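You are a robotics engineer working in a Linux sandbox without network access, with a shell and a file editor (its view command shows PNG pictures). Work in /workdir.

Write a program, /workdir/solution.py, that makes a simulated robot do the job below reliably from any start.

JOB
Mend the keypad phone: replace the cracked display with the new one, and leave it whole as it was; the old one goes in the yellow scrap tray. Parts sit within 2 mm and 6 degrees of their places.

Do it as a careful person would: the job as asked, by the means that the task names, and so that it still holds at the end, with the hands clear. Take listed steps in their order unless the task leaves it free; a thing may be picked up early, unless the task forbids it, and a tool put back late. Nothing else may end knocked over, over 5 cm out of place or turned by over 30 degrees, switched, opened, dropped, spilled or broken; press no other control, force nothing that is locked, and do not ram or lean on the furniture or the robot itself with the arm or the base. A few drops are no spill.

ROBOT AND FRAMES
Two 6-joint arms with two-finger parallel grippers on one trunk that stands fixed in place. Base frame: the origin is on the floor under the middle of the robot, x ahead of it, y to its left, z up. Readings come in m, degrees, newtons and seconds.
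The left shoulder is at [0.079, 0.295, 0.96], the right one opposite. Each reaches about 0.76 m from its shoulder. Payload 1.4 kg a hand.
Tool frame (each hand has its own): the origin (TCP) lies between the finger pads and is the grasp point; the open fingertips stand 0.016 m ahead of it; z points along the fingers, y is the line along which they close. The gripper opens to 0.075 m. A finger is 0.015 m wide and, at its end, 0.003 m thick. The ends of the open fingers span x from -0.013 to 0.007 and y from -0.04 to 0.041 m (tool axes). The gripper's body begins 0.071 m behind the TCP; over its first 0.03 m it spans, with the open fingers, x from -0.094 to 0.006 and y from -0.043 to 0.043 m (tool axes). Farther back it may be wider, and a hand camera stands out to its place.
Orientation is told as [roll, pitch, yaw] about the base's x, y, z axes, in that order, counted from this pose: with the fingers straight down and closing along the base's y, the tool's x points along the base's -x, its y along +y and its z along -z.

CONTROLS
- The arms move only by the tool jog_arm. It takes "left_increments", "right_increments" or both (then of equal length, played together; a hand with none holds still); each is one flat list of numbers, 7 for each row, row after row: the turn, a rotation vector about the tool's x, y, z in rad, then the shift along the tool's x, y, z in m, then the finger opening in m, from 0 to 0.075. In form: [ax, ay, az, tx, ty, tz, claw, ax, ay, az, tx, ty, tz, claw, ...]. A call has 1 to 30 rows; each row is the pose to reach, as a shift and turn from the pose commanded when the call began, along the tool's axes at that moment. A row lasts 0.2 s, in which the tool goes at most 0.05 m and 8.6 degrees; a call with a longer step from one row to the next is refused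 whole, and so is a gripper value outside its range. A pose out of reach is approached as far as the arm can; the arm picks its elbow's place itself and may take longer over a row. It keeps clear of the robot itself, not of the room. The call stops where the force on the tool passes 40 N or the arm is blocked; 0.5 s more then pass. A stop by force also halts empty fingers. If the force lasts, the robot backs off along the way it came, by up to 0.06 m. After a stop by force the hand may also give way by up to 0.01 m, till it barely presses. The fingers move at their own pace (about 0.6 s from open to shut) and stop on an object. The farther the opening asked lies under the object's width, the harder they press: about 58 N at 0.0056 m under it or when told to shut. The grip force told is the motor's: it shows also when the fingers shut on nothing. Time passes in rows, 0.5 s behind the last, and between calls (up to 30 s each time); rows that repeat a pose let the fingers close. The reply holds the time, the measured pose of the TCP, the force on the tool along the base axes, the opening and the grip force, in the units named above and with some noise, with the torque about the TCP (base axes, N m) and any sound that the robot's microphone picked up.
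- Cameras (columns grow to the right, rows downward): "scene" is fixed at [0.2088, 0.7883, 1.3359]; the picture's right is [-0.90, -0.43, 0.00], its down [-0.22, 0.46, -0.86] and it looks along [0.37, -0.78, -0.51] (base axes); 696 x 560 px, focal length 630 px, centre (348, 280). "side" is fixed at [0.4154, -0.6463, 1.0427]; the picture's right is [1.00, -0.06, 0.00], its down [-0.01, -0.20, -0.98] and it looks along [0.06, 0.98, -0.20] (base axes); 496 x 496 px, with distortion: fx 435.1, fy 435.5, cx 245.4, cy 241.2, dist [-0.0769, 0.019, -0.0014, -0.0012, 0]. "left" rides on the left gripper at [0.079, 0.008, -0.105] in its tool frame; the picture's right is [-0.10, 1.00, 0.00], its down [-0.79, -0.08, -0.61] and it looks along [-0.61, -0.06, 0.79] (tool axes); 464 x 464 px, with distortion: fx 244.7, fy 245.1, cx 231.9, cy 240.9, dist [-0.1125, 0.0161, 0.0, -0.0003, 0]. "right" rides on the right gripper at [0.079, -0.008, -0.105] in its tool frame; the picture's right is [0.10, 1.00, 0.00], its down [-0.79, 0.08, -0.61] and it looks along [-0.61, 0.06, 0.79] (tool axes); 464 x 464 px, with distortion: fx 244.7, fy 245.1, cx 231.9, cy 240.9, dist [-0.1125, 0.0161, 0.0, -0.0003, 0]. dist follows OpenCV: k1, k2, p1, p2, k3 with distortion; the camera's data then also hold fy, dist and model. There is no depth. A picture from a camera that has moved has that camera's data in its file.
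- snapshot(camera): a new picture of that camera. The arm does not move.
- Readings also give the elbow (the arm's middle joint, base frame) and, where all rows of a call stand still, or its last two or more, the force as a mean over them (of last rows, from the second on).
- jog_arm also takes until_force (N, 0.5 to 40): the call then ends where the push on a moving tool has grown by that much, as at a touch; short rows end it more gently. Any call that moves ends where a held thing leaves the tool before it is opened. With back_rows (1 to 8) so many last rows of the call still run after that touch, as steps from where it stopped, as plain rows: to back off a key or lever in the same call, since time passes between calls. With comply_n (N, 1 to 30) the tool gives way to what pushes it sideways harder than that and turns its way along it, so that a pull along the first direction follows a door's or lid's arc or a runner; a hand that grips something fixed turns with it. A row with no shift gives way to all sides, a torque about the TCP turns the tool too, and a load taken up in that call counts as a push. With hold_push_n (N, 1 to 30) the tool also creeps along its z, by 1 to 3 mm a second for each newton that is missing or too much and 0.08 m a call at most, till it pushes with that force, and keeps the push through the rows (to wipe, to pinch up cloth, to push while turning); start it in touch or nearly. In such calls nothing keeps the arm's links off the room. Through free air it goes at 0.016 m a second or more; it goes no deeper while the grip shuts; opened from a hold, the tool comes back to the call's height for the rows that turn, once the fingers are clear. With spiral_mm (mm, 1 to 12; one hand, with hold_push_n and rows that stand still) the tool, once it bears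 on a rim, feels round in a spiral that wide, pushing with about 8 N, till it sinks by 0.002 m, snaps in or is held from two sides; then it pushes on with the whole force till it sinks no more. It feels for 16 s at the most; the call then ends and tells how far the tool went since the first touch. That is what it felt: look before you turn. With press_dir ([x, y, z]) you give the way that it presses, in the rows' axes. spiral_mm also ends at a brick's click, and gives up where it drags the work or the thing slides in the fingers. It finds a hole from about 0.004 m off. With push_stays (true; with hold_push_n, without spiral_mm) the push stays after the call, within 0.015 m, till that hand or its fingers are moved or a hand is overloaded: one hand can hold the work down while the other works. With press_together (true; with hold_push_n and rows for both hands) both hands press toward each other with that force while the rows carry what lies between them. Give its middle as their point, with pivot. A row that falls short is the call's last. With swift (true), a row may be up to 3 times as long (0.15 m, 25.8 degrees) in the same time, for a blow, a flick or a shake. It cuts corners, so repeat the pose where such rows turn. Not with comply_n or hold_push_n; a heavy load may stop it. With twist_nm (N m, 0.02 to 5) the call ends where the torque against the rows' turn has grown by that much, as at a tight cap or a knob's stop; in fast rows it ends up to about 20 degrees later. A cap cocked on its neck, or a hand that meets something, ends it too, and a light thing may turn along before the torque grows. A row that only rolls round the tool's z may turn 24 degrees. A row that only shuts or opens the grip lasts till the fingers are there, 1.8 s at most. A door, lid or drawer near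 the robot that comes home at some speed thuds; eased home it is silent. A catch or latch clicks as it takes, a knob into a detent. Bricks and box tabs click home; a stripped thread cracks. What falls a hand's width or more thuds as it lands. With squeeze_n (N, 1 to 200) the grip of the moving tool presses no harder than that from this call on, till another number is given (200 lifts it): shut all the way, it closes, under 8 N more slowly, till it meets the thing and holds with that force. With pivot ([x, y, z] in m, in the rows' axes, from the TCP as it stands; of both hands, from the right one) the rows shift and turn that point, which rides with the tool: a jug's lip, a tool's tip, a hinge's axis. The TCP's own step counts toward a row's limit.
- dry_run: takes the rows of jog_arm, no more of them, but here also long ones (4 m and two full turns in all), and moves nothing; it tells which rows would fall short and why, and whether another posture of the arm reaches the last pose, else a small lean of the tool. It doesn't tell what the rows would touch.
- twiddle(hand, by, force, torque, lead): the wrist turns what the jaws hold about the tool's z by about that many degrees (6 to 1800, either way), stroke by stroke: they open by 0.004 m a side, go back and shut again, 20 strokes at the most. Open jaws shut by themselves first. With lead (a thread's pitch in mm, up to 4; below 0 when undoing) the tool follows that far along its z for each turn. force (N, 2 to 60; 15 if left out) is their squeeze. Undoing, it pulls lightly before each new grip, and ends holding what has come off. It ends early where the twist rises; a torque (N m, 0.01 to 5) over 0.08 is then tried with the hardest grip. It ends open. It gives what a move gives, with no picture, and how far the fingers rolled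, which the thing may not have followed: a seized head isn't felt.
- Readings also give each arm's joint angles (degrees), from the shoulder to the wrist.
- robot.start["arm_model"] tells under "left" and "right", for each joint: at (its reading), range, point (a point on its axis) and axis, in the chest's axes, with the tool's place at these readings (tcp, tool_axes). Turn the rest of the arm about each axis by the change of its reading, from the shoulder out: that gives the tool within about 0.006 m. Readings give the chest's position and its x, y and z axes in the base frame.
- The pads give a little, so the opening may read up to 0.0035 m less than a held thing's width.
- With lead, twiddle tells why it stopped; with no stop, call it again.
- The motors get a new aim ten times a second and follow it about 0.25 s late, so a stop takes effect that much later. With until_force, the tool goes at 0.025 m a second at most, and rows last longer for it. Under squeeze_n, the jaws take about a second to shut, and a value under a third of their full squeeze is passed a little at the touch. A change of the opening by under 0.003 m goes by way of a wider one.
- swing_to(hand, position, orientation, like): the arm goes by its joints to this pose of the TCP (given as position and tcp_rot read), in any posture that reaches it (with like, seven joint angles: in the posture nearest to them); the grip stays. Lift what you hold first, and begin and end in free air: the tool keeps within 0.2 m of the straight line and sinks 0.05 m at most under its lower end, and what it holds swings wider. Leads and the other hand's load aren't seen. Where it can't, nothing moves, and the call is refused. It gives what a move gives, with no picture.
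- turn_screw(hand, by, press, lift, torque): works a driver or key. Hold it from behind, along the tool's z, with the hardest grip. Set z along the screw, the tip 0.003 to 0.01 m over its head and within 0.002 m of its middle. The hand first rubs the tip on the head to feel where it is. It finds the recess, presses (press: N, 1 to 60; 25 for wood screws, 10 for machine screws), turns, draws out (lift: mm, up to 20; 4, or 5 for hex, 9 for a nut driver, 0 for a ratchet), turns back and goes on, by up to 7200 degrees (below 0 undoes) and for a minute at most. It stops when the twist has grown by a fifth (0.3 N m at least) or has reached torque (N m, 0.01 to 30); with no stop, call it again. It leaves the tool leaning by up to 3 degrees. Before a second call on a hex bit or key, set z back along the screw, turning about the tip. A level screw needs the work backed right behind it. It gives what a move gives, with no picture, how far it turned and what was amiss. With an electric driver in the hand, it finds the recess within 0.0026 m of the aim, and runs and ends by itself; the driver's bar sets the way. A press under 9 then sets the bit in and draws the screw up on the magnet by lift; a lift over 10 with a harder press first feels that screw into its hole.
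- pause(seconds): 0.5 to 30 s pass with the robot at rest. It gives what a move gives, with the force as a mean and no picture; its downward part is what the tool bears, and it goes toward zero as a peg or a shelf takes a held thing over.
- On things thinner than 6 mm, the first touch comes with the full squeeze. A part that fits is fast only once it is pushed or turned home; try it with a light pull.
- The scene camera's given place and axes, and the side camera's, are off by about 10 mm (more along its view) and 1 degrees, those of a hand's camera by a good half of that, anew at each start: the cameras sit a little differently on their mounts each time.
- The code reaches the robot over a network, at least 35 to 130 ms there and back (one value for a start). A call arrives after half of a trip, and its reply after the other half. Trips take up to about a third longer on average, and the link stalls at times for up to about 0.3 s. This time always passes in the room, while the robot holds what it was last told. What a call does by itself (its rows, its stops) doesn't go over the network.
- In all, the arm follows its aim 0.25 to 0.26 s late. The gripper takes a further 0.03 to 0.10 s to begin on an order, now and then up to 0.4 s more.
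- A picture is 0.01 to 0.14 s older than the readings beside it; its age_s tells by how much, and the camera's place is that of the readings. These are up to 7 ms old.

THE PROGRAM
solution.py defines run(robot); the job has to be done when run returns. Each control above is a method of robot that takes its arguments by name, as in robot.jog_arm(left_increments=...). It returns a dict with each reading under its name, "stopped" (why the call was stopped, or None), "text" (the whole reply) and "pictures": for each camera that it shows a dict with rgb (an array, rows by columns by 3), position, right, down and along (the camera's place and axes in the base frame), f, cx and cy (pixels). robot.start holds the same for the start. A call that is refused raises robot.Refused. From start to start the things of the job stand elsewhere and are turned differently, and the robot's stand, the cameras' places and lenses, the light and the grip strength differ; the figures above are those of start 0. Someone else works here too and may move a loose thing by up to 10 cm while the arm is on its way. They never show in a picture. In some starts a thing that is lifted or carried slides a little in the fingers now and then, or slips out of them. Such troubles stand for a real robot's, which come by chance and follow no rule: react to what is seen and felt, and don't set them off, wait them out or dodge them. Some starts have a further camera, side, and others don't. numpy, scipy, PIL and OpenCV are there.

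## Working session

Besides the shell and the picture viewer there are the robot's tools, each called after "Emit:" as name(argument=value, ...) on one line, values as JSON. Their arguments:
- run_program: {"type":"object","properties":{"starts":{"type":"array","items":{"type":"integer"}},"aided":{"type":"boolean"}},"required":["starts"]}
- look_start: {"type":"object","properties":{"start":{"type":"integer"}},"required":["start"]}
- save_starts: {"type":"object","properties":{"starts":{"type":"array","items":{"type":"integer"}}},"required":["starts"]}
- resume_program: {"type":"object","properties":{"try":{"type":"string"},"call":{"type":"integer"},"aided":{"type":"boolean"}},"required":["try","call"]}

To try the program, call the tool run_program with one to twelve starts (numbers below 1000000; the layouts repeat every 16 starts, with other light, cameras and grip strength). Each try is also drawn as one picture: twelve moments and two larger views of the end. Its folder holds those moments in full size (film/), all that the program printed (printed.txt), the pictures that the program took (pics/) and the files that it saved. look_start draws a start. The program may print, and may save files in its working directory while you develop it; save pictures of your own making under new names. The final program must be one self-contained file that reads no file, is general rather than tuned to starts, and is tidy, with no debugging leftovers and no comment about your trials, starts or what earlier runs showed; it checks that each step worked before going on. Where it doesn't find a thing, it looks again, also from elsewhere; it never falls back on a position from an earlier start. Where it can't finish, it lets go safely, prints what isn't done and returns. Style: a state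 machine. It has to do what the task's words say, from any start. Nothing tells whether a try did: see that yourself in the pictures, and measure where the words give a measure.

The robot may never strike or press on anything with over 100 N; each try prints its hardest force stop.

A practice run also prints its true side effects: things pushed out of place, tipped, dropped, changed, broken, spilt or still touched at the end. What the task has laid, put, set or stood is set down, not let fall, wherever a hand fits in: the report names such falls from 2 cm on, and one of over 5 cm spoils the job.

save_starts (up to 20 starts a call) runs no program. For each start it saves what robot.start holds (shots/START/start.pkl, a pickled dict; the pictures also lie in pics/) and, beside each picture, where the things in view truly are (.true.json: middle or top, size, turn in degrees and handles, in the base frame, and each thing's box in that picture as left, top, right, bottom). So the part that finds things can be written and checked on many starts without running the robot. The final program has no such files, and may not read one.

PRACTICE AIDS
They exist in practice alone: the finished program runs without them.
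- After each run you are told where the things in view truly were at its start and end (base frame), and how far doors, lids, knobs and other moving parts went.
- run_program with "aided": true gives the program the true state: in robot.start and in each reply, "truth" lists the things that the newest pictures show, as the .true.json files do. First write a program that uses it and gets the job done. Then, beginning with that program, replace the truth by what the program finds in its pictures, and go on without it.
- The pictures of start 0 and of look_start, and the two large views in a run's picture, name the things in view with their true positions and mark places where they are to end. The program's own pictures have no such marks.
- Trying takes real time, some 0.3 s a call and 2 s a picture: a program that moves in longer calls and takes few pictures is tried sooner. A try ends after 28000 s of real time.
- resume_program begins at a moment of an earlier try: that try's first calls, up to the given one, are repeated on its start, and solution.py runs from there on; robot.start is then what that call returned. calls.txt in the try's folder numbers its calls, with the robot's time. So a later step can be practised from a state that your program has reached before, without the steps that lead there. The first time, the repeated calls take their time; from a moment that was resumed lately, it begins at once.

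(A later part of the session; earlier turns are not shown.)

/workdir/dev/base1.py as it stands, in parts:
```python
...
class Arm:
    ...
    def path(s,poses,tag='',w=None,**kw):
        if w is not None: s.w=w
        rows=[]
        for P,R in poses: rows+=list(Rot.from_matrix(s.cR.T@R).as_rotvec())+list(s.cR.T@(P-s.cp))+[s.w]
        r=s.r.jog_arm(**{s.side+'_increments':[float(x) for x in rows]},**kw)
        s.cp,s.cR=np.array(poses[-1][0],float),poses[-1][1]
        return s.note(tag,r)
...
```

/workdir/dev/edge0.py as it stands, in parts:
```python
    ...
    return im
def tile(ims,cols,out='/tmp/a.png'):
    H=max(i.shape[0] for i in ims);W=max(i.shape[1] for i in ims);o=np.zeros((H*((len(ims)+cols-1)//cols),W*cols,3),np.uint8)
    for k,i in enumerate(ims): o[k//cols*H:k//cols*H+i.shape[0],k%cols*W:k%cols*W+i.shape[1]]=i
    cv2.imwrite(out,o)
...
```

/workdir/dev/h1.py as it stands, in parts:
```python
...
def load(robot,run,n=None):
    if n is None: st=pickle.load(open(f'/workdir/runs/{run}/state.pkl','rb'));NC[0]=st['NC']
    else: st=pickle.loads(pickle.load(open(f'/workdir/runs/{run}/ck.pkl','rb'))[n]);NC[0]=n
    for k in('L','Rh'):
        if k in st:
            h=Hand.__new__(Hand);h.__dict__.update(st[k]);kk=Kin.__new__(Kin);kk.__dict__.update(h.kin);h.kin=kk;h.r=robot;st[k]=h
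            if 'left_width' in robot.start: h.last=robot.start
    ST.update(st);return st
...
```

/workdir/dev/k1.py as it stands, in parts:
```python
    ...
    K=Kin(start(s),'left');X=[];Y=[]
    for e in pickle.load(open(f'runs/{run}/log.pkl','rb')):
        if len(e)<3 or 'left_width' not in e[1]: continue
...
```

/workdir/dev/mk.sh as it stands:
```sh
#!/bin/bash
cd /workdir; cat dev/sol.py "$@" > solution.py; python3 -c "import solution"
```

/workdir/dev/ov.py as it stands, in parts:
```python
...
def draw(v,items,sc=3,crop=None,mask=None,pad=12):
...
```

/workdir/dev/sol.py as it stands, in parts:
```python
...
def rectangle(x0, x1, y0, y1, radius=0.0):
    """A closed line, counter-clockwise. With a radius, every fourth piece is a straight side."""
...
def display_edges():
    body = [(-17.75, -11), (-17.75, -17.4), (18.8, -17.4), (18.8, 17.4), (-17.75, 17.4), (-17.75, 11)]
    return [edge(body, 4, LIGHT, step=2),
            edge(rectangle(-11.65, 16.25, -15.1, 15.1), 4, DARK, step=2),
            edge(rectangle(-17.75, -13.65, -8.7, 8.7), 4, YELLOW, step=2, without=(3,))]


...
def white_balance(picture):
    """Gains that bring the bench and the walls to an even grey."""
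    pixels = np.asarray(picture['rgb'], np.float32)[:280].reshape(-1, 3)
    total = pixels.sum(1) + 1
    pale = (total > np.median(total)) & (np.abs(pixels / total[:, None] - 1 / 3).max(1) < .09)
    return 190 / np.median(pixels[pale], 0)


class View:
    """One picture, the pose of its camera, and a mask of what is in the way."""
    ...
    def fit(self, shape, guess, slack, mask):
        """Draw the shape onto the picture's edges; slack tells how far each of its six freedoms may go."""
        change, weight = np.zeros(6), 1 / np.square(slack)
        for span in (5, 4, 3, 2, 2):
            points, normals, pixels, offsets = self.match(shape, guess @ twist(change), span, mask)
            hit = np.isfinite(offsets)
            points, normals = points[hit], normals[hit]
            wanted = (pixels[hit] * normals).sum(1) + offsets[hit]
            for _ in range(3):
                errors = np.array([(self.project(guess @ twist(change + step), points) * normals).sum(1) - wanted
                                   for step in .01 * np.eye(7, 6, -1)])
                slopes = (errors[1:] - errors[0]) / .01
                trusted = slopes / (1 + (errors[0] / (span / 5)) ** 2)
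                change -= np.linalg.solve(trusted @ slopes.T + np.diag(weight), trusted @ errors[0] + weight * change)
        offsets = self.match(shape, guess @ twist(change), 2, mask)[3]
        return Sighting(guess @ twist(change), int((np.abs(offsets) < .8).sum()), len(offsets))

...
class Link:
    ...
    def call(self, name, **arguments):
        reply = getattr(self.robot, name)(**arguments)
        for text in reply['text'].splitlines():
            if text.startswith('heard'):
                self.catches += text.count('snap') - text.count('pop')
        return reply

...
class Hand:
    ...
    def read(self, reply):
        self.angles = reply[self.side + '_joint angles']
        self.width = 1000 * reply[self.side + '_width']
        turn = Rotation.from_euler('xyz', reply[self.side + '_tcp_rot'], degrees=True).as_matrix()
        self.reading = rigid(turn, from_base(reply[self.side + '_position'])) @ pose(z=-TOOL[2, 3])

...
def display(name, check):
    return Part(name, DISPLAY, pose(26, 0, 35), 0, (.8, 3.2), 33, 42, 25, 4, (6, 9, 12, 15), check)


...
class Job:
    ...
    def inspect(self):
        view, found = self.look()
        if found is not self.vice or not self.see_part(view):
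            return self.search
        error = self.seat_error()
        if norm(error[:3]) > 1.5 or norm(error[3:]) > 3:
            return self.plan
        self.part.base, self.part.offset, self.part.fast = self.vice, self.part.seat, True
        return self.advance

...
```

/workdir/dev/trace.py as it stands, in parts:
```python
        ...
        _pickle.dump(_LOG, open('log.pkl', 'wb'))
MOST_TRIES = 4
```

```bash
cd /workdir && cut -c1-165 runs/022_start1/say.txt | grep -v "reach 0 OK" | grep -v "reach 2[05] OK" | grep -v -E "travel|let_go|lift.move|== (plan|approach|carry|advance)" | sed -e 's/grip \[.*rise/rise/' | head -230
```

```text
      0 fingers reach 24 OK 92/92 d [-3.2  0.7  2.9 -0.6  0.2  0. ] 1.9
      0 fingers reach 24 OK 90/92 d [-13.   -4.8   6.   -0.2   0.5   0.2] 1.8
== survey cover
1 swing [342.4 255.8 968.7] [0.  0.2 0. ] -> [342.5 255.8 968.7] [0.0, 0.2, 0.0] 4.7
2 swing [270.8 -23.5 969.9] [0.5 0.1 0.2] -> [270.8 -23.6 969.9] [0.5, 0.1, 0.2] 5.4
3 r withdraw.move t 6.2 [270.8 -23.5 214.9   0.5   0.1   0.2] err [0. 0. 0.] lag [-0. -0. -0.] F [-0.3, 0.4, 0.4] w 74.8 el 79
      4 CLOSED_PHONE reach 50.566787519082126 OK 247/323 d [ 11.3  -1.2 -10.3   2.9  -0.6   2.4] 0.5
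      4 RIBBED_MAT reach 72.40338389882064 OK 200/233 d [  0.8  -1.8   0.1   1.1   1.3 -12.8] 0.5
      4 SPARES_MAT reach 29.449108645254444 OK 88/88 d [  4.   -6.   -6.9   0.3   2.3 -18.1] 0.2
      4 TRAY reach 36.19478553604096 FAIL 39/41 d [  39.1   18.3    2.3    0.2    2.1 -101.8] 0.2
      4 TRAY reach 36.19478553604096 OK 99/99 d [ -3.6   0.8  -4.3   1.8   0.6 -18.7] 0.2
      hand in part [-1.1  9.5 39.7 -0.9 -1.7  1.2] rise -0.5 lean [-0.9 -1.8  0. ]
== grasp cover
7 l grasp.creep t 18.2 [488.7 201.7  50.1  -0.    0.2   1.6] err [-0.5  1.6  1.6] lag [1.2 1.2 4.5] F [-1.7, 0.1, -0.1] w 66.0 el 58
      hand in part [-0.8  1.2 16.7 -0.2  0.   0.2] rise -0.8 lean [-1.1 -1.8  0. ]
9 l grasp.creep t 20.6 [490.5 201.4  39.3  -0.1  -0.4   1.6] err [1.4 1.2 1.3] lag [3.5 0.7 7.2] F [-1.2, -0.1, 1.9] w 66.0 el 59
      hand in part [ 1.2  1.2  6.4 -0.1 -0.5  0.2] rise -0.7 lean [-1.1 -1.9  0. ]
11 l grasp.nudge t 21.7 [489.8 201.4  36.5  -0.1  -0.5   1.6]  lag [2.8 0.7 7.2] F [0.0, 0.0, 0.7] w 66.0 el 59
12 l relax.press t 23.1 [488.5 202.6  35.5   0.   -0.2   1.7]  lag [-1.5  1.3 -2.5] F [3.4, -0.9, -0.8] w 66.0 el 59
13 l grasp.grip t 24.5 [488.5 200.5  34.8  -0.3  -0.3   1.7]  lag [-1.5 -0.7 -3.2] F [2.4, -0.6, 0.2] w 47.3 el 60
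      hand in part [-1.   0.1  1.5 -0.7 -0.3  0.2] rise -1.2 lean [-1.6 -1.9  0. ]
15 l grasp.grip t 26.2 [488.3 200.5  34.4  -0.8  -0.2   1.7]  lag [-1.7 -0.8 -3.2] F [0.0, 0.1, -0.3] w 66.4 el 60
      hand in part [-1.8  1.  34.3  0.1  1.1  0.1] rise -2.1 lean [-1.7 -1.3  0. ]
== grasp cover
19 l grasp.creep t 32.0 [487.9 200.4  48.5   0.1   0.    1.4] err [-0.3  0.6 -0. ] lag [1.5 0.2 5.9] F [-0.4, 0.5, 0.2] w 66.4 el 58
      hand in part [-1.2 -0.3 16.5  0.6 -0.5  0. ] rise -1.0 lean [-1.2 -1.8  0. ]
21 l grasp.creep t 34.4 [491.  199.9  39.6   0.   -0.4   1.4] err [ 1.9 -0.8  1.6] lag [ 0.2 -0.3  5.2] F [-3.7, 1.1, 1.0] w 66.4 el 58
      hand in part [ 1.2 -1.8  6.9  0.4 -0.6 -0.1] rise -0.7 lean [-0.9 -1.9  0. ]
23 l grasp.nudge t 35.5 [491.8 199.5  38.    0.3  -0.7   1.4]  lag [ 1.  -0.8  6.7] F [-1.1, 1.4, 1.9] w 66.4 el 58
24 l grasp.nudge t 36.5 [492.1 199.6  36.3   0.3  -0.7   1.4]  lag [ 1.3 -0.7  6.4] F [-3.1, 0.5, 1.0] w 66.4 el 58
25 l relax.press t 37.7 [491.6 199.4  36.6   0.3  -0.6   1.4]  lag [-0.7 -0.1 -1.2] F [-0.9, 0.3, -0.8] w 66.4 el 58
26 l grasp.grip t 39.2 [491.6 201.1  37.3   0.7  -0.6   1.3]  lag [-0.7  1.6 -0.5] F [-2.2, 0.0, -0.7] w 47.3 el 58
      hand in part [ 2.   0.   4.1  0.4 -0.7 -0.2] rise -0.9 lean [-1.1 -2.   0. ]
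== lift cover
   !! 28 jog_arm ['heard: pop'] None
      held [ 2.3  0.1  4.   0.4 -0.3 -0.3]
== set_down cover
31 l set_down.creep t 50.6 [453.5 528.3  27.9   0.1  -0.1 -12.9] err [-1.3  0.3  1.4] lag [0.5 1.4 4.4] F [-6.1, -3.1, 0.9] w 47.3 el 57
      held [ 2.3  0.1  3.9  0.3 -0.3 -0.3]
33 l set_down.creep t 53.2 [455.7 528.1  16.2   0.2  -0.5 -13. ] err [0.6 1.2 2.7] lag [2.  1.6 6.3] F [0.9, -0.1, 0.6] w 47.3 el 60
34 l relax.press t 54.5 [454.1 527.7  15.6   0.   -0.3 -12.9]  lag [-1.9 -0.8 -2.2] F [-2.4, -0.6, -1.2] w 47.3 el 60
      hand in part [ 0.5 -1.6 33.4 -0.3 -0.6 -0.2] rise -3.8 lean [-0.2 -1.4 -0. ]
      hand in part [16.6  3.  40.  -0.9 -4.6 -0.1] rise 0.2 lean [-1.2 -2.1  0. ]
== grasp display frame
40 l grasp.creep t 66.4 [511.3 199.9  54.3  -0.4  -5.1   1.5] err [ 3.9 -0.2  4.4] lag [2.1 0.3 7.9] F [-0.5, 0.5, 0.8] w 53.2 el 56
      hand in part [21.8  0.3 19.2 -0.5 -5.  -0.1] rise 0.1 lean [-1.3 -2.   0. ]
42 l grasp.creep t 69.3 [507.2 200.2  39.4  -0.1  -4.2   1.6] err [-0.1  0.5 -0. ] lag [1.9 0.1 6.1] F [1.1, 0.2, 1.1] w 53.2 el 58
      hand in part [17.8  0.1  4.2  0.  -4.2  0. ] rise 0.0 lean [-1.3 -1.9  0. ]
44 l grasp.nudge t 70.5 [506.7 200.3  36.9  -0.   -4.2   1.6]  lag [1.4 0.2 4.9] F [-0.6, 0.9, 0.9] w 53.2 el 58
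45 l relax.press t 71.4 [506.3 201.   37.5   0.1  -4.    1.7]  lag [-0.8  0.9 -0.9] F [-3.8, 1.9, 0.0] w 53.2 el 58
46 l grasp.grip t 72.8 [507.  200.5  36.7  -0.   -4.2   1.7]  lag [-0.1  0.3 -1.7] F [-2.9, 0.3, 0.2] w 39.0 el 58
      hand in part [17.3  0.1  1.4  0.1 -4.   0.1] rise -0.3 lean [-1.2 -1.6  0. ]
48 l grasp.grip t 74.1 [507.1 200.7  36.5   0.1  -4.    1.7]  lag [-0.   0.5 -1.6] F [-0.6, 0.6, 0.6] w 53.2 el 58
      hand in part [16.7 -0.3 34.1  0.5 -3.4  0. ] rise -1.2 lean [-0.7 -1.   0. ]
== grasp display frame
52 l grasp.creep t 79.9 [506.  200.9  49.3   0.2  -3.9   1.3] err [-1.  -0.1 -0.7] lag [ 0.8 -0.6  5.4] F [-0.5, 0.5, 0.8] w 53.2 el 59
      hand in part [16.5 -0.5 15.1  0.1 -4.5 -0.2] rise -0.1 lean [-0.8 -1.5  0. ]
54 l grasp.creep t 82.3 [509.8 200.8  39.8  -0.   -4.6   1.4] err [ 2.3 -0.7  0.3] lag [ 0.5 -0.2  3.9] F [-1.9, -0.4, 0.9] w 53.2 el 59
      hand in part [19.9 -0.5  4.8 -0.3 -4.9 -0.3] rise 0.1 lean [-1.1 -1.8  0. ]
56 l grasp.nudge t 83.4 [510.  200.5  39.   -0.4  -4.9   1.4]  lag [ 0.7 -0.5  4.7] F [-5.6, 2.0, 0.1] w 53.2 el 59
57 l grasp.nudge t 84.4 [510.1 201.   39.   -0.4  -4.9   1.5]  lag [ 0.8 -0.   5.7] F [-3.2, 0.3, 0.5] w 53.2 el 59
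58 l grasp.nudge t 85.4 [510.5 200.7  38.9  -0.4  -5.    1.4]  lag [ 1.3 -0.3  6.6] F [-1.7, 0.7, 0.4] w 53.2 el 59
59 l relax.press t 86.6 [509.7 200.9  38.8  -0.3  -4.8   1.4]  lag [-1.4  0.3 -1.7] F [-2.3, 0.5, -0.5] w 53.2 el 58
60 l grasp.grip t 88.1 [509.9 200.7  38.3  -0.2  -4.9   1.3]  lag [-1.1  0.1 -2.2] F [4.0, -1.5, -0.1] w 39.1 el 59
      hand in part [20.   0.1  2.7 -0.4 -4.7 -0.4] rise -0.5 lean [-1.3 -1.6  0. ]
== lift display frame
   !! 62 jog_arm ['heard: pop'] None
      held [20.  -0.   2.8 -0.2 -4.5 -0.4]
== set_down display frame
65 l set_down.creep t 98.2 [452.6 452.2  28.5  -0.1  -4.7 -12.7] err [ 0.8 -0.1  0.1] lag [3.1 0.6 5.6] F [-0.3, -0.5, 1.4] w 39.1 el 81
      held [20.1  0.1  2.9 -0.  -4.7 -0.3]
67 l set_down.creep t 100.7 [451.8 452.6  15.3  -0.   -4.8 -12.8] err [-0.3 -0.7 -0.2] lag [1.9 0.2 5.4] F [-2.2, -1.3, 0.8] w 39.1 el 81
68 l relax.press t 101.7 [452.5 452.9  16.1  -0.   -4.9 -12.8]  lag [ 0.2 -0.1 -0.5] F [-1.4, -0.7, 0.4] w 39.1 el 81
      hand in part [19.3 -0.4 34.7  0.  -5.  -0.3] rise -3.8 lean [-1.  -1.8  0. ]
      hand in part [-0.6 -0.8 42.2 -0.2 -4.4 -0.1] rise 0.5 lean [-1.3 -2.1  0. ]
== grasp cracked display
74 l grasp.creep t 112.6 [515.4 201.2  48.    0.1  -4.1   1.7] err [-0.3  1.1 -1.5] lag [1.5 0.7 4.7] F [-4.4, 0.1, 0.5] w 42.0 el 51
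      hand in part [-0.2  0.7 12.2  0.2 -3.6  0.1] rise -0.1 lean [-1.2 -1.6  0. ]
76 l grasp.creep t 114.8 [516.3 200.9  38.6   0.   -4.3   1.8] err [ 0.8  0.5 -0.4] lag [0.6 0.6 0.6] F [1.7, -0.4, -0.1] w 42.0 el 54
      hand in part [ 0.7  0.7  3.4  0.1 -4.3  0.2] rise -0.3 lean [-1.2 -1.6  0. ]
78 l grasp.nudge t 115.9 [515.7 201.4  36.4   0.   -4.2   1.8]  lag [ 0.   1.1 -0.4] F [3.6, -1.0, 0.1] w 42.0 el 54
79 l relax.press t 116.7 [515.4 201.7  36.5   0.1  -4.1   1.8]  lag [-0.7  0.5 -1.5] F [-1.7, 0.9, -0.3] w 42.0 el 54
   !! 80 jog_arm ['heard: pop'] None
80 l grasp.grip t 118.3 [515.4 201.5  36.9  -0.1  -4.    1.9]  lag [-0.7  0.3 -1.1] F [-3.9, 1.6, 0.1] w 33.0 el 54
      hand in part [-0.7  0.1  1.9 -0.2 -4.1  0.2] rise -0.1 lean [-1.4 -1.6  0. ]
== lift cracked display
      held [-1.1  0.1  2.1 -0.2 -0.6  0. ]
== set_down cracked display
85 l set_down.creep t 129.0 [532.8  36.1  23.9  -0.3 -18.4 -29.1] err [-1.1 -0.9 -2.3] lag [ 0.5 -1.2  4.7] F [-0.7, -0.4, 0.7] w 33.0 el 48
      held [-1.4  0.1  3.1 -0.  -3.1  0.1]
87 l set_down.creep t 131.3 [533.6  37.6  13.1  -0.4 -20.7 -28.8] err [-0.3 -1.6 -1. ] lag [-2.8 -0.3 -5. ] F [4.5, -2.2, -0.5] w 33.0 el 53
88 l relax.press t 132.1 [532.8  37.1  11.5  -0.4 -20.7 -28.8]  lag [-2.3  0.3 -3.9] F [-1.7, 1.4, -0.3] w 33.0 el 54
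      hand in part [ 3.9 -0.3 36.6  0.  -2.7 -0.3] rise 1.1 lean [-1.1 -2.5  0. ]
      hand in part [-3.4  2.  38.4 -0.7 -2.7 -0.5] rise -3.6 lean [-1.1 -1.5  0. ]
== grasp new display
94 l grasp.creep t 142.2 [378.6  80.   25.5   0.5  -3.9 -17.5] err [-0.9  0.7 -0.4] lag [ 1.5 -0.5  4.8] F [-1.1, 0.9, 1.0] w 42.1 el 90
      hand in part [-1.7  0.5 15.7 -0.2 -3.1  0.3] rise -3.0 lean [-1.2 -1.2  0. ]
96 l grasp.creep t 144.6 [380.5  79.9  14.3   0.4  -4.4 -17.6] err [-0.1  0.8  0. ] lag [ 2.5 -0.8  5.2] F [0.4, 0.0, 0.9] w 42.1 el 91
      hand in part [-0.3  0.9  4.4 -0.  -3.7  0.1] rise -3.3 lean [-1.2 -0.9  0. ]
98 l grasp.nudge t 145.7 [380.7  79.6  12.1   0.4  -4.1 -17.6]  lag [ 2.7 -1.1  5.2] F [0.4, 0.5, 1.7] w 42.1 el 91
99 l relax.press t 146.7 [380.   80.6  11.    0.4  -4.  -17.6]  lag [-1.1  1.3 -2.2] F [-1.7, 2.1, 0.6] w 42.1 el 91
100 l grasp.grip t 148.1 [380.8  80.6  12.1   0.4  -4.1 -17.5]  lag [-0.3  1.3 -1.1] F [0.4, 0.3, 0.5] w 33.4 el 91
      hand in part [-2.1  0.8  0.3 -0.4 -3.   3.4] rise -3.1 lean [-1.1 -0.8  0. ]
102 l grasp.grip t 149.2 [380.7  80.5  12.2   0.4  -3.9 -17.5]  lag [-0.4  1.2 -1.2] F [-1.6, 0.5, 0.2] w 42.1 el 91
      hand in part [ 0.8  1.5 43.5  0.2 -4.2 -3.4] rise -3.3 lean [-1.3 -1.2  0. ]
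== grasp new display
106 l grasp.creep t 155.4 [380.3  79.5  25.4   0.7  -5.1 -18.1] err [-0.8 -0.3  0.2] lag [ 1.3 -1.5  5.4] F [-0.3, 0.2, 1.8] w 42.1 el 91
      hand in part [-1.1 -0.8 15.6  0.4 -4.2 -0.3] rise -2.9 lean [-1.3 -1.   0. ]
108 l grasp.creep t 157.8 [381.6  79.1  15.8   0.3  -5.3 -18.1] err [ 0.  -1.3  1.6] lag [ 1.3 -2.3  6.5] F [-0.3, -0.3, 1.7] w 42.1 el 92
      hand in part [ 0.1 -1.6  5.2  0.1 -5.  -0.6] rise -3.0 lean [-1.3 -0.9  0. ]
110 l grasp.nudge t 158.9 [381.2  79.3  11.8   0.3  -5.1 -18.1]  lag [ 0.9 -2.1  5.2] F [0.1, -0.4, 1.2] w 42.1 el 92
111 l relax.press t 159.9 [380.2  78.4  12.3   0.3  -5.  -18.2]  lag [-1.4 -0.5 -0.6] F [-1.0, 0.7, -0.9] w 42.1 el 92
112 l grasp.grip t 161.3 [380.4  78.8  12.3   0.3  -5.  -18.2]  lag [-1.2 -0.1 -0.6] F [-1.1, 0.9, -0.5] w 32.9 el 92
      hand in part [-1.2  0.4  1.1  0.4 -4.5  0.7] rise -3.0 lean [-1.2 -0.8  0. ]
114 l grasp.grip t 162.6 [380.4  78.8  12.2   0.4  -4.8 -18.2]  lag [-1.2 -0.1 -0.6] F [0.6, 0.3, -0.6] w 42.0 el 92
      hand in part [-1.7 -0.6 43.5  0.3 -3.7 -1.1] rise -3.7 lean [-1.3 -1.3  0. ]
== grasp new display
118 l grasp.creep t 168.9 [380.3  80.5  25.1  -0.   -4.5 -18.2] err [-1.5 -0.1  0.1] lag [ 0.7 -1.   5.3] F [-1.5, 0.3, 1.6] w 42.0 el 91
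      hand in part [-1.7  0.9 15.7 -0.1 -3.5 -0.2] rise -2.8 lean [-1.3 -1.1  0. ]
120 l grasp.creep t 171.2 [381.   80.4  14.6  -0.1  -4.9 -18.1] err [-0.8  1.1  0.4] lag [ 1.9 -0.2  5.6] F [-1.1, 0.6, 1.4] w 42.0 el 92
      hand in part [-1.3  1.1  4.5 -0.1 -4.2 -0.2] rise -2.9 lean [-1.1 -0.9  0. ]
122 l grasp.nudge t 172.4 [380.9  79.8  12.2   0.   -4.6 -18.1]  lag [ 1.8 -0.8  5.4] F [-1.0, -0.4, 0.4] w 42.0 el 92
123 l relax.press t 173.3 [380.4  80.5  12.    0.1  -4.4 -18.1]  lag [-1.   1.  -1.3] F [-2.5, 1.1, 0.6] w 42.0 el 92
124 l grasp.grip t 174.9 [382.4  78.9  13.9   0.   -4.7 -18.1]  lag [ 1.1 -0.6  0.6] F [0.1, -0.4, 0.5] w 33.0 el 91
      hand in part [-0.5  0.1  3.4 -0.2 -4.2  0.1] rise -3.2 lean [-1.1 -1.   0. ]
== lift new display
      held [-0.6  0.1  3.   0.1 -2.2  0.3]
== seat new display
130 l seat.creep t 184.9 [513.4 201.8  43.5   0.3  -2.2   1.9] err [-1.5 -0.3  1.5] lag [ 0.4 -0.7  4.6] F [-4.1, 1.0, 0.8] w 33.0 el 50
      held [-0.4  0.1  3.3  0.2 -4.2  0.4]
      seat error [-2.1  0.   4.9  0.   1.6 -0.1]
132 l seat.move t 186.5 [509.8 202.5  53.8   0.4  -1.8   1.9] err [-3.5  0.7 -4.5] lag [ -5.1   0.9 -10.7] F [0.2, -0.1, -1.1] w 33.0 el 49
133 l seat.creep t 188.9 [516.4 201.3  39.8  -0.1  -4.3   2. ] err [ 0.1 -0.7 -2.5] lag [-1.6 -0.3 -5.6] F [6.4, -1.2, -0.7] w 33.0 el 54
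      held [-0.4  0.1  3.3  0.2 -4.2  0.4]
      seat error [ 0.9  0.6  0.9 -0.3 -0.  -0.1]
== push_home new display
      seat error [ 0.9  0.6  0.9 -0.3 -0.  -0.1]
   !! 135 jog_arm ['heard: snap'] None
135 l push_home.press t 192.9 [515.8 201.   36.1  -0.2  -4.5   2. ]  lag [ 5.8 -2.1 15.8] F [-2.4, 0.8, 4.0] w 33.0 el 55
136 l relax.press t 194.4 [515.9 200.6  36.5  -0.2  -4.4   2. ]  lag [-0.3 -0.3 -1.2] F [-2.2, 0.9, 0.2] w 33.0 el 55
== inspect new display
      hand in part [-2.4  0.5 26.1  0.4 -3.2  0.3] rise -1.3 lean [-1.  -0.9  0. ]
      seat error [ 0.6 -0.3 -1.6 -0.1 -0.1  0. ]
      hand in part [-0.7  0.3 37.5 -0.1 -4.4  0.1] rise -0.4 lean [-1.  -1.9  0. ]
== grasp new display
142 l grasp.creep t 202.8 [514.9 201.2  47.9   0.1  -4.8   1.7] err [-0.9  0.9 -0.8] lag [0.9 0.5 5.4] F [-2.2, 0.2, 0.4] w 42.2 el 54
      hand in part [-1.1  0.6 14.3  0.1 -3.8  0.1] rise 0.1 lean [-1.  -1.5  0. ]
144 l grasp.creep t 205.0 [515.  201.6  39.1   0.   -4.9   1.7] err [-1.1  0.7  1.5] lag [0.9 0.2 7.6] F [-1.2, 0.4, 0.8] w 42.2 el 57
      hand in part [-1.9  1.   5.3  0.1 -4.3  0.2] rise 0.0 lean [-1.1 -1.6  0. ]
146 l grasp.nudge t 206.1 [513.7 201.8  36.2   0.   -4.5   1.8]  lag [-0.3  0.5  7.6] F [-5.6, 0.6, 1.2] w 42.2 el 56
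147 l relax.press t 207.3 [513.8 201.8  36.8   0.   -4.6   1.7]  lag [-0.5  0.1 -1. ] F [0.4, -0.6, -0.7] w 42.2 el 56
148 l grasp.grip t 208.9 [513.9 201.4  36.7  -0.2  -4.5   1.8]  lag [-0.4 -0.3 -1.1] F [0.0, 0.1, -0.3] w 33.0 el 56
      hand in part [-3.1  0.4  2.9  0.5 -3.7  0.8] rise -0.2 lean [-1.2 -1.6  0. ]
== lift new display
   !! 150 jog_arm ['heard: pop'] None
      held [-3.   0.2  2.4  0.3 -1.9  0.4]
== seat new display
154 l seat.creep t 217.0 [512.9 200.9  44.5   0.5  -2.    1.8] err [0.5 0.5 3.1] lag [2.3 0.2 6.2] F [4.7, -0.2, -0.7] w 33.0 el 48
      held [-3.   0.3  2.5  0.9 -2.9  0.7]
      seat error [ 0.1  0.2  6.1 -0.4  0.9 -0.4]
== push_home new display
      seat error [ 0.1  0.2  6.1 -0.4  0.9 -0.4]
156 l push_home.creep t 219.2 [513.2 200.5  37.4   0.5  -3.2   2.3] err [ 0.8 -0.4 -0.1] lag [-1.   0.  -3.2] F [4.3, -0.2, 0.8] w 33.0 el 52
   !! 157 jog_arm ['heard: snap'] None
157 l push_home.press t 222.8 [513.2 200.5  35.4   0.5  -3.4   2.2]  lag [ 5.  -1.5 16.9] F [-2.5, 0.8, 4.2] w 33.0 el 53
158 l relax.press t 224.4 [513.8 200.4  36.1   0.5  -3.2   2. ]  lag [ 0.2  0.  -0.9] F [3.9, -2.2, 0.7] w 33.0 el 52
== inspect new display
      hand in part [-4.4  1.7 26.   0.9 -1.7 -0.3] rise -1.2 lean [-1.2 -1.3  0. ]
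      seat error [ 0.7 -0.  -1.3 -0.1 -0.6  0.8]
      hand in part [17.3 -0.4 43.5  0.3 -4.2 -0. ] rise -2.5 lean [-0.7 -1.2  0. ]
== grasp display frame
164 l grasp.creep t 235.2 [449.7 452.8  25.7  -0.3  -3.2 -12.7] err [-0.4 -0.6 -0.8] lag [1.8 0.3 4.8] F [-0.5, -0.3, 0.3] w 53.0 el 80
      hand in part [17.6 -0.6 13.9  0.1 -4.1 -0.2] rise -2.5 lean [-0.6 -1.2  0. ]
166 l grasp.creep t 237.3 [449.6 454.   15.   -0.3  -2.9 -12.7] err [-0.5  0.3 -1.2] lag [0.2 0.6 3.3] F [-2.7, -0.6, 1.3] w 53.0 el 80
      hand in part [17.7 -0.4  3.2 -0.2 -3.8 -0.3] rise -2.2 lean [-0.5 -1.1  0. ]
168 l relax.press t 238.4 [449.6 454.3  15.7  -0.3  -2.8 -12.7]  lag [-0.7 -0.  -0.7] F [0.7, 0.0, -0.8] w 53.0 el 80
169 l grasp.grip t 240.0 [449.6 454.4  15.6  -0.3  -2.8 -12.6]  lag [-0.7  0.1 -0.8] F [-0.5, 0.0, -0.5] w 38.9 el 80
      hand in part [17.8  0.1  2.9  0.3 -3.7 -0. ] rise -2.5 lean [-0.5 -1.2  0. ]
== lift display frame
      held [17.8  0.1  3.   0.2 -3.7  0.1]
== seat display frame
175 l seat.creep t 250.3 [505.  202.5  42.3   0.4  -3.4   1.4] err [-2.3  2.2 -1.7] lag [-1.   1.8  4. ] F [-5.7, 0.2, 1.3] w 38.9 el 57
      held [17.8  0.1  3.   0.4 -3.6 -0. ]
      seat error [-2.4  2.   4.4 -0.3  0.3  0. ]
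177 l seat.move t 252.1 [501.8 203.8  56.1   0.3  -2.5   1.6] err [-3.   1.6 -3.8] lag [-4.6  1.9 -9.9] F [1.5, 0.1, -2.8] w 38.9 el 56
178 l seat.creep t 254.7 [509.1 200.4  43.2   0.4  -3.7   1.7] err [ 0.8  0.8 -0.8] lag [-1.   1.2  2.8] F [-3.0, 0.0, 0.4] w 38.9 el 55
      held [17.7  0.2  3.1  0.6 -3.6  0.1]
      seat error [ 1.9  0.3  5.   0.  -0.2  0.2]
180 l seat.move t 256.4 [506.3 201.4  54.8   0.8  -3.    1.6] err [-2.7  1.  -5.3] lag [ -4.4   1.2 -11.5] F [0.2, 0.7, -1.9] w 38.9 el 54
181 l seat.creep t 258.6 [506.1 200.8  43.1   0.6  -3.2   1.6] err [-1.3  1.7 -1. ] lag [0.6 1.3 5.2] F [-4.7, 0.2, 1.2] w 38.9 el 56
      held [17.8  0.2  3.   0.6 -3.6  0.1]
      seat error [-1.2 -0.1  5.  -0.3  0.3 -0.1]
== push_home display frame
      seat error [-1.2 -0.1  5.  -0.3  0.3 -0.1]
183 l push_home.creep t 260.8 [507.2 200.9  38.4   0.4  -3.7   1.7] err [-0.1  0.1  0.4] lag [ 1.9 -0.4  6.5] F [1.4, -0.4, 1.6] w 38.9 el 57
   !! 184 jog_arm ['heard: snap'] None
184 l push_home.press t 264.0 [507.3 201.2  36.9   0.5  -3.9   1.7]  lag [ 5.5 -1.3 16.9] F [-3.5, -0.2, 4.5] w 38.9 el 58
185 l relax.press t 265.6 [507.7 201.6  37.8   0.4  -4.    1.8]  lag [-0.   0.6 -0.6] F [4.7, -0.6, 0.3] w 38.9 el 58
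== inspect display frame
      hand in part [14.3  1.  24.4  0.5 -2.6 -0. ] rise -0.8 lean [-1.1 -1.7  0. ]
      seat error [ 0.2 -0.1 -0.6  0.3 -0.6  0.1]
      hand in part [-7.5 -0.4 45.5  1.3  0.5  0.8] rise -3.2 lean [-0.3 -1.5  0. ]
== grasp cover
191 l grasp.creep t 276.7 [454.  531.8  27.5   0.4   0.  -12.5] err [2.8 2.6 2.8] lag [1.7 1.2 6.4] F [0.7, -1.2, 0.5] w 66.0 el 57
      hand in part [ 1.5  3.6 18.1  0.4 -0.6  0. ] rise -3.0 lean [-0.2 -1.3  0. ]
      hand in part [-1.8  0.5 42.9 -0.2  0.1  0.1] rise -4.0 lean [-0.3 -1.4  0. ]
== grasp cover
196 l grasp.creep t 282.7 [452.8 528.9  25.8   0.1   0.6 -12.7] err [0.5 1.4 0.9] lag [2.8 2.2 7. ] F [-0.3, 0.6, 1.1] w 66.0 el 58
      hand in part [ 0.7  1.1 17.3  0.2 -0.1 -0. ] rise -3.3 lean [-0.2 -1.3  0. ]
198 l grasp.creep t 285.3 [451.1 528.2  14.2   0.1   0.6 -12.7] err [-0.5 -0.  -0. ] lag [1.7 1.2 6. ] F [0.3, 0.9, 1.1] w 66.0 el 60
      hand in part [-0.7 -0.3  4.9  0.2 -0.3 -0. ] rise -3.2 lean [-0.3 -1.2  0. ]
200 l grasp.nudge t 286.4 [451.9 528.2  13.8   0.1   0.6 -12.7]  lag [2.5 1.2 6.9] F [0.0, -0.8, 0.7] w 66.0 el 60
201 l grasp.nudge t 287.4 [451.6 528.6  11.9   0.1   0.6 -12.7]  lag [2.2 1.6 6. ] F [0.6, -0.1, 0.7] w 66.0 el 60
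202 l relax.press t 288.6 [451.6 528.9  12.4  -0.    0.7 -12.7]  lag [-0.3 -0.2 -1. ] F [0.6, 0.1, 0.1] w 66.0 el 59
203 l grasp.grip t 290.1 [451.7 529.1  11.7  -0.    0.6 -12.6]  lag [-0.2  0.  -1.8] F [2.0, 0.4, -1.0] w 47.0 el 60
      hand in part [-0.1 -0.   0.3 -0.5 -0.4 -0. ] rise -3.5 lean [-0.2 -1.2  0. ]
205 l grasp.grip t 291.5 [451.5 528.7  11.7   0.    0.7 -12.7]  lag [-0.4 -0.4 -1.4] F [-2.5, -0.8, 1.1] w 66.2 el 59
      hand in part [-2.   0.5 43.1  0.1 -0.   0.1] rise -3.7 lean [-0.3 -1.4  0. ]
== grasp cover
209 l grasp.creep t 297.8 [453.  528.7  25.1   0.3   0.6 -12.6] err [0.6 1.2 0.1] lag [2.9 2.  6.1] F [-1.2, -1.1, 0.5] w 66.2 el 58
      hand in part [ 0.7  0.5 16.2  0.4 -0.1  0. ] rise -3.2 lean [-0.3 -1.3  0. ]
211 l grasp.creep t 300.2 [452.4 528.9  13.    0.1   0.7 -12.6] err [ 0.5  0.4 -1.3] lag [2.7 1.4 4.7] F [-2.3, -1.1, 1.1] w 66.2 el 59
      hand in part [ 1.  -0.   3.6  0.2 -0.2 -0.1] rise -3.1 lean [-0.3 -1.3  0. ]
213 l relax.press t 301.3 [452.6 528.7  14.5   0.    0.8 -12.6]  lag [-0.4 -0.4  0.1] F [-2.5, -1.5, 0.4] w 66.2 el 58
214 l grasp.grip t 302.8 [454.5 529.5  14.8   0.2   0.5 -12.6]  lag [1.5 0.4 0.4] F [0.3, -0.4, -0.2] w 47.2 el 58
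      hand in part [ 2.3 -0.1  4.2 -1.1 -0.3  0.1] rise -3.6 lean [-0.3 -1.3  0. ]
== lift cover
      held [ 2.6 -0.1  4.1 -2.3 -0.2 -0. ]
== seat cover
220 l seat.creep t 313.3 [491.5 200.4  48.2  -2.2  -0.4   1.5] err [0.  0.2 0.2] lag [ 1.9 -0.2  6.1] F [-4.2, 0.4, 1.1] w 47.2 el 58
```

```bash
cd /workdir && cat dev/ov.py; sed -n 1,40p dev/t1.py; ls runs/022_start1/pics | head -8
```

```text
import sys;sys.path.insert(0,'dev')
from sol import *
from edge0 import tile
def draw(v,items,sc=3,crop=None,mask=None,pad=12):
    im=cv2.resize(np.clip(v.rgb,0,255).astype(np.uint8)[:,:,::-1],None,fx=sc,fy=sc,interpolation=cv2.INTER_CUBIC);allp=[]
    mask=v.mask if mask is None else mask
    cs,_=cv2.findContours(cv2.resize(mask,None,fx=sc,fy=sc,interpolation=0),cv2.RETR_LIST,cv2.CHAIN_APPROX_SIMPLE);cv2.drawContours(im,cs,-1,(255,128,0),1)
    for shape,T,*mk in items:
        P,n,px,off=v.match(shape,T,2,mk[0] if mk else v.mask);allp.append(px)
        for p,o in zip(px,off): cv2.circle(im,tuple(np.round(((p+.5)*sc-.5)*16).astype(int)),18,(0,255,0) if abs(o)<.8 else (0,255,255) if np.isfinite(o) else (255,0,255),-1,cv2.LINE_AA,4)
    if crop is None and allp and len(np.vstack(allp)): a=np.vstack(allp);crop=np.r_[np.maximum(a.min(0)-pad,0),a.max(0)+pad]
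    return im[int(crop[1]*sc):int(crop[3]*sc),int(crop[0]*sc):int(crop[2]*sc)] if crop is not None else im
import sys,time,io,contextlib;sys.path.insert(0,'dev')
from sol import *
import sol
from kin import start,truths
np.set_printoptions(precision=1,suppress=True,linewidth=200)
class Fake:
    class Refused(Exception):pass
    def __init__(s,i): s.start=start(i)
def tp(t): return pose(*(1000*np.array(t['centre'][:2])),0,t['yaw']+90)
LAST=[]
of=View.fit
def fit(s,*a):
    r=of(s,*a);LAST.append(r);return r
View.fit=fit
NAMES=['red front cover','green ribbed mat','green spares mat','yellow scrap tray']
if __name__=='__main__':
  for i in (range(16) if len(sys.argv)<2 else map(int,sys.argv[1:])):
    t=time.time();LAST.clear();J=Job(Fake(i));T=truths(i)
    print(i,'cal',[untwist(inv(h.nominal_mount)@h.mount)[:3] for h in J.hands],[s.matched for s in LAST],round(time.time()-t,1))
    P=J.link.robot.start['pictures']
    for cam in('left','right','scene','side'):
        if cam not in P:continue
        t=time.time();v=J.hands[cam=='right'].view(P[cam]) if cam in('left','right') else View(P[cam],J.link.gains[cam]);o=[]
        for f,n in zip(J.fixtures,NAMES):
            LAST.clear();ok=J.spot(v,f);b=max(LAST,key=lambda s:3*s.matched-s.shown) if LAST else None
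            e=untwist(inv(tp(T[n]))@b.pose) if b else np.zeros(6)
            o.append(('+' if ok else '-')+(f'{b.matched}/{b.shown}({e[0]:.0f},{e[1]:.0f},{e[2]:.0f};{e[5]:.0f})' if b else ''))
        print('   ',cam.ljust(5),*[s.ljust(28) for s in o],round(time.time()-t,1))
000_left.json
000_left.png
000_right.json
000_right.png
000_scene.json
000_scene.png
000_side.json
000_side.png
```

```bash
cd /workdir && grep -n "def tile" -A12 dev/edge0.py; cat > dev/fv.py <<'EOF'
"""overlay logged fits: fv.py RUN call[:NAME] ..."""
import sys,pickle,json,glob;sys.path.insert(0,'dev')
from ov import *
import sol
from PIL import Image
np.set_printoptions(precision=1,suppress=True,linewidth=200)
def pic(run,n,cam=None):
    f=[g for g in glob.glob(f'runs/{run}/pics/{n:03d}_*.png') if cam is None or cam in g.split('/')[-1]][0]
    p=json.load(open(f[:-4]+'.json'));p['rgb']=np.array(Image.open(f).convert('RGB'));return p,f[:-4].split('_')[-1]
_G={}
def view(run,e):
    p,cam=pic(run,e['n'])
    if (run,cam) not in _G:_G[run,cam]=white_balance(pic(run,0,cam)[0])
    v=View(p,_G[run,cam]);v.pose=e['cam'];v.mask=255*np.unpackbits(e['mask'])[:v.mask.size].reshape(v.mask.shape);return v
def log(run): return pickle.load(open(f'runs/{run}/log.pkl','rb'))
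if __name__=='__main__':
    run=sys.argv[1];L=log(run);ims=[]
    for a in sys.argv[2:]:
        n,*nm=a.split(':');es=[e for e in L if e['kind']=='fit' and e['n']==int(n) and (e['name']==nm[0] if nm else e['name'] in('COVER','FRAME','DISPLAY'))]
        e=es[-1];v=view(run,e);sh=getattr(sol,e['name']);big=sh.radius>40
        im=draw(v,[(sh,e['pose'])],2 if sh.radius>70 else 3 if big else 5,pad=18).copy();cv2.putText(im,f"{n} {e['matched']}/{e['shown']}",(4,18),0,.6,(0,0,255),2);ims.append(im)
    cv2.imwrite('/tmp/a.png',tile(ims,3))
EOF
python3 dev/fv.py 022_start1 97 101 113 125 138 204 2>&1 | tail -3
```

```text
77:def tile(ims,cols,out='/tmp/a.png'):
78-    H=max(i.shape[0] for i in ims);W=max(i.shape[1] for i in ims);o=np.zeros((H*((len(ims)+cols-1)//cols),W*cols,3),np.uint8)
79-    for k,i in enumerate(ims): o[k//cols*H:k//cols*H+i.shape[0],k%cols*W:k%cols*W+i.shape[1]]=i
80-    cv2.imwrite(out,o)
81-def bundle(views,model,par,free,its=(3,2,2),psig=3):
82-    """views: [pic,T,boxes,mask]; model(par,i)->M"""
83-    par=dict(par);p0=np.array([par[k] for k in free],float)
84-    for L in its:
85-        ms=[search(v[0],v[1],model(par,i),L,v[2],v[3]) for i,v in enumerate(views)]
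86-        for it in range(4):
87-            n=len(free);N=n+6*len(views);A=np.zeros((N,N));b=np.zeros(N);rs=[]
88-            for i,(v,m) in enumerate(zip(views,ms)):
89-                M=model(par,i);r=resid(v[0],v[1],M,m);J=np.zeros((len(r),N));rs.append(r)
    f=[g for g in glob.glob(f'runs/{run}/pics/{n:03d}_*.png') if cam is None or cam in g.split('/')[-1]][0]
      ~~~~~~~~~~~~~~~~~~~~~~~~~~~~~~~~~~~~~~~~~~~~~~~~~~~~~~~~~~~~~~~~~~~~~~~~~~~~~~~~~~~~~~~~~~~~~~~~~~^^^
IndexError: list index out of range
```

```bash
cd /workdir && ls runs/022_start1/pics | sed -n 9,30p | tr '\n' ' '; ls runs/022_start1/pics | wc -l;  ls runs/022_start1/pics | tail -4; sed -n 1,12p runs/022_start1/calls.txt | cut -c1-150; ls runs/021_start3/pics | sed -n 9,20p | tr '\n' ' '
```

```text
008_left.json 008_left.png 010_left.json 010_left.png 013_left.json 013_left.png 017_left.json 017_left.png 022_left.json 022_left.png 025_left.json 025_left.png 027_left.json 027_left.png 033_left.json 033_left.png 037_left.json 037_left.png 039_left.json 039_left.png 045_left.json 045_left.png 156
255_left.json
255_left.png
262_left.json
262_left.png
1 4.7 s swing_to
2 5.4 s swing_to
3 6.2 s jog_arm
4 9.6 s jog_arm
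5 14.0 s jog_arm
6 14.1 s snapshot
7 18.2 s jog_arm
8 18.3 s snapshot
9 20.6 s jog_arm
10 20.7 s snapshot
11 21.7 s jog_arm
12 23.1 s jog_arm
008_left.json 008_left.png 010_left.json 010_left.png 013_left.json 013_left.png 017_left.json 017_left.png 022_left.json 022_left.png 025_left.json 025_left.png 
```

```bash
cd /workdir && grep snapshot runs/022_start1/calls.txt | awk '{print $1}' | tr '\n' ' '; echo; ls runs/022_start1/pics | grep png | cut -c1-3 | tr '\n' ' '; echo; cat runs/022_start1/pics/013_left.json | head -c 600
```

```text
6 8 10 14 18 20 22 27 30 32 37 39 41 43 47 51 53 55 61 64 66 71 73 75 77 81 84 86 91 93 95 97 101 105 107 109 113 117 119 121 125 129 131 134 139 141 143 145 149 153 155 161 163 165 167 170 174 176 179 182 188 190 192 195 197 199 204 208 210 212 215 219 221 227 
000 000 000 000 008 010 013 017 022 025 027 033 037 039 045 048 050 053 057 062 064 067 074 078 080 086 089 091 094 098 102 105 110 113 115 117 122 126 129 131 135 140 142 144 149 153 156 159 165 167 169 171 176 180 182 189 192 194 196 199 204 206 209 213 219 222 224 227 229 231 237 241 243 245 249 253 255 262 
{"position": [0.4142, 0.2041, 0.9009], "right": [0.0705, 0.9974, 0.0159], "down": [0.8026, -0.0662, 0.5927], "along": [0.5923, -0.0291, -0.8053], "f": 244.7, "cx": 231.9, "cy": 240.9, "fy": 245.1, "dist": [-0.1125, 0.0161, 0.0, -0.0003, 0], "model": "radial", "age_s": 0.014}
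```

```bash
cd /workdir && python3 - <<'EOF'
s=open('dev/fv.py').read()
a=s.index("    f=[g for g"); b=s.index("    p=json.load")
s=s[:a]+"""    if n==0: f=f'runs/{run}/pics/000_{cam}.png'
    else:
        calls=[int(l.split()[0]) for l in open(f'runs/{run}/calls.txt') if 'snapshot' in l]
        f=sorted((g for g in glob.glob(f'runs/{run}/pics/*.png') if '/000_' not in g),key=lambda g:int(g.split('/')[-1].split('_')[0]))[calls.index(n)]
"""+s[b:]
s=s.replace("cv2.imwrite('/tmp/a.png',tile(ims,3))","tile(ims,3)")
open('dev/fv.py','w').write(s)
EOF
python3 dev/fv.py 022_start1 97 101 113 125 139 204 2>&1 | tail -3
```

```text
(no output)
```

View /tmp/a.png

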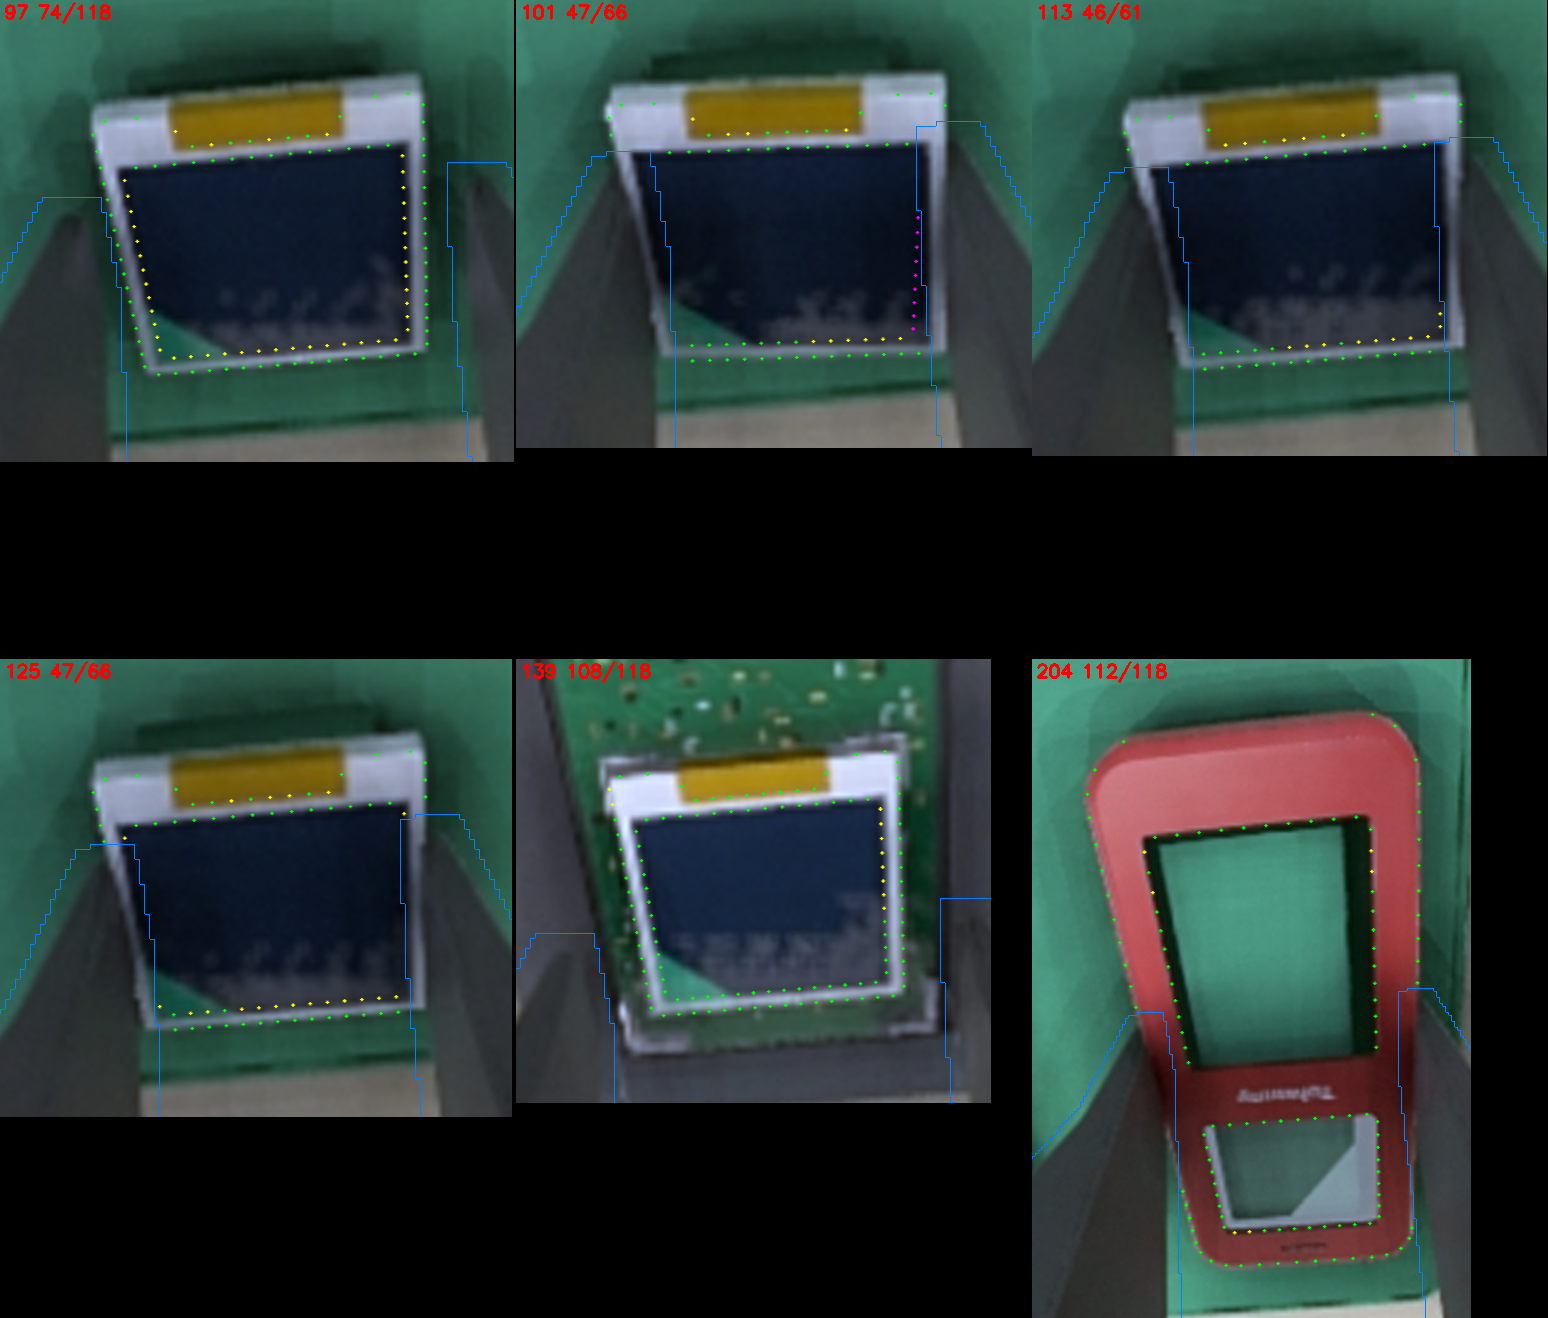

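```bash
cd /workdir && python3 - <<'EOF'
s = open('dev/sol.py').read()
def rep(a, b):
    global s
    assert s.count(a) == 1, (s.count(a), a)
    s = s.replace(a, b)
rep("[(-17.75, -11), (-17.75, -17.4), (18.8, -17.4), (18.8, 17.4), (-17.75, 17.4), (-17.75, 11)]", "[(-17.75, -11), (-17.75, -17.15), (18.55, -17.15), (18.55, 17.15), (-17.75, 17.15), (-17.75, 11)]")
rep("rectangle(-11.65, 16.25, -15.1, 15.1)", "rectangle(-11.65, 16.5, -15.35, 15.35)")
rep("errors[0] / (span / 5)", "errors[0] / max(.6, span / 5)")
rep("(.8, 3.2), 33, 42", "(1.2, 3.4), 33, 42")
rep("if norm(error[:3]) > 1.5 or norm(error[3:]) > 3:", "if norm(error[:2]) > 1.5 or error[2] > 1.5 or norm(error[3:]) > 4:")
open('dev/sol.py', 'w').write(s)
EOF
sed -i 's/^MOST_TRIES = 4/MOST_TRIES = 6/' dev/trace.py; dev/mk.sh dev/trace.py
```

```text
(no output)
```

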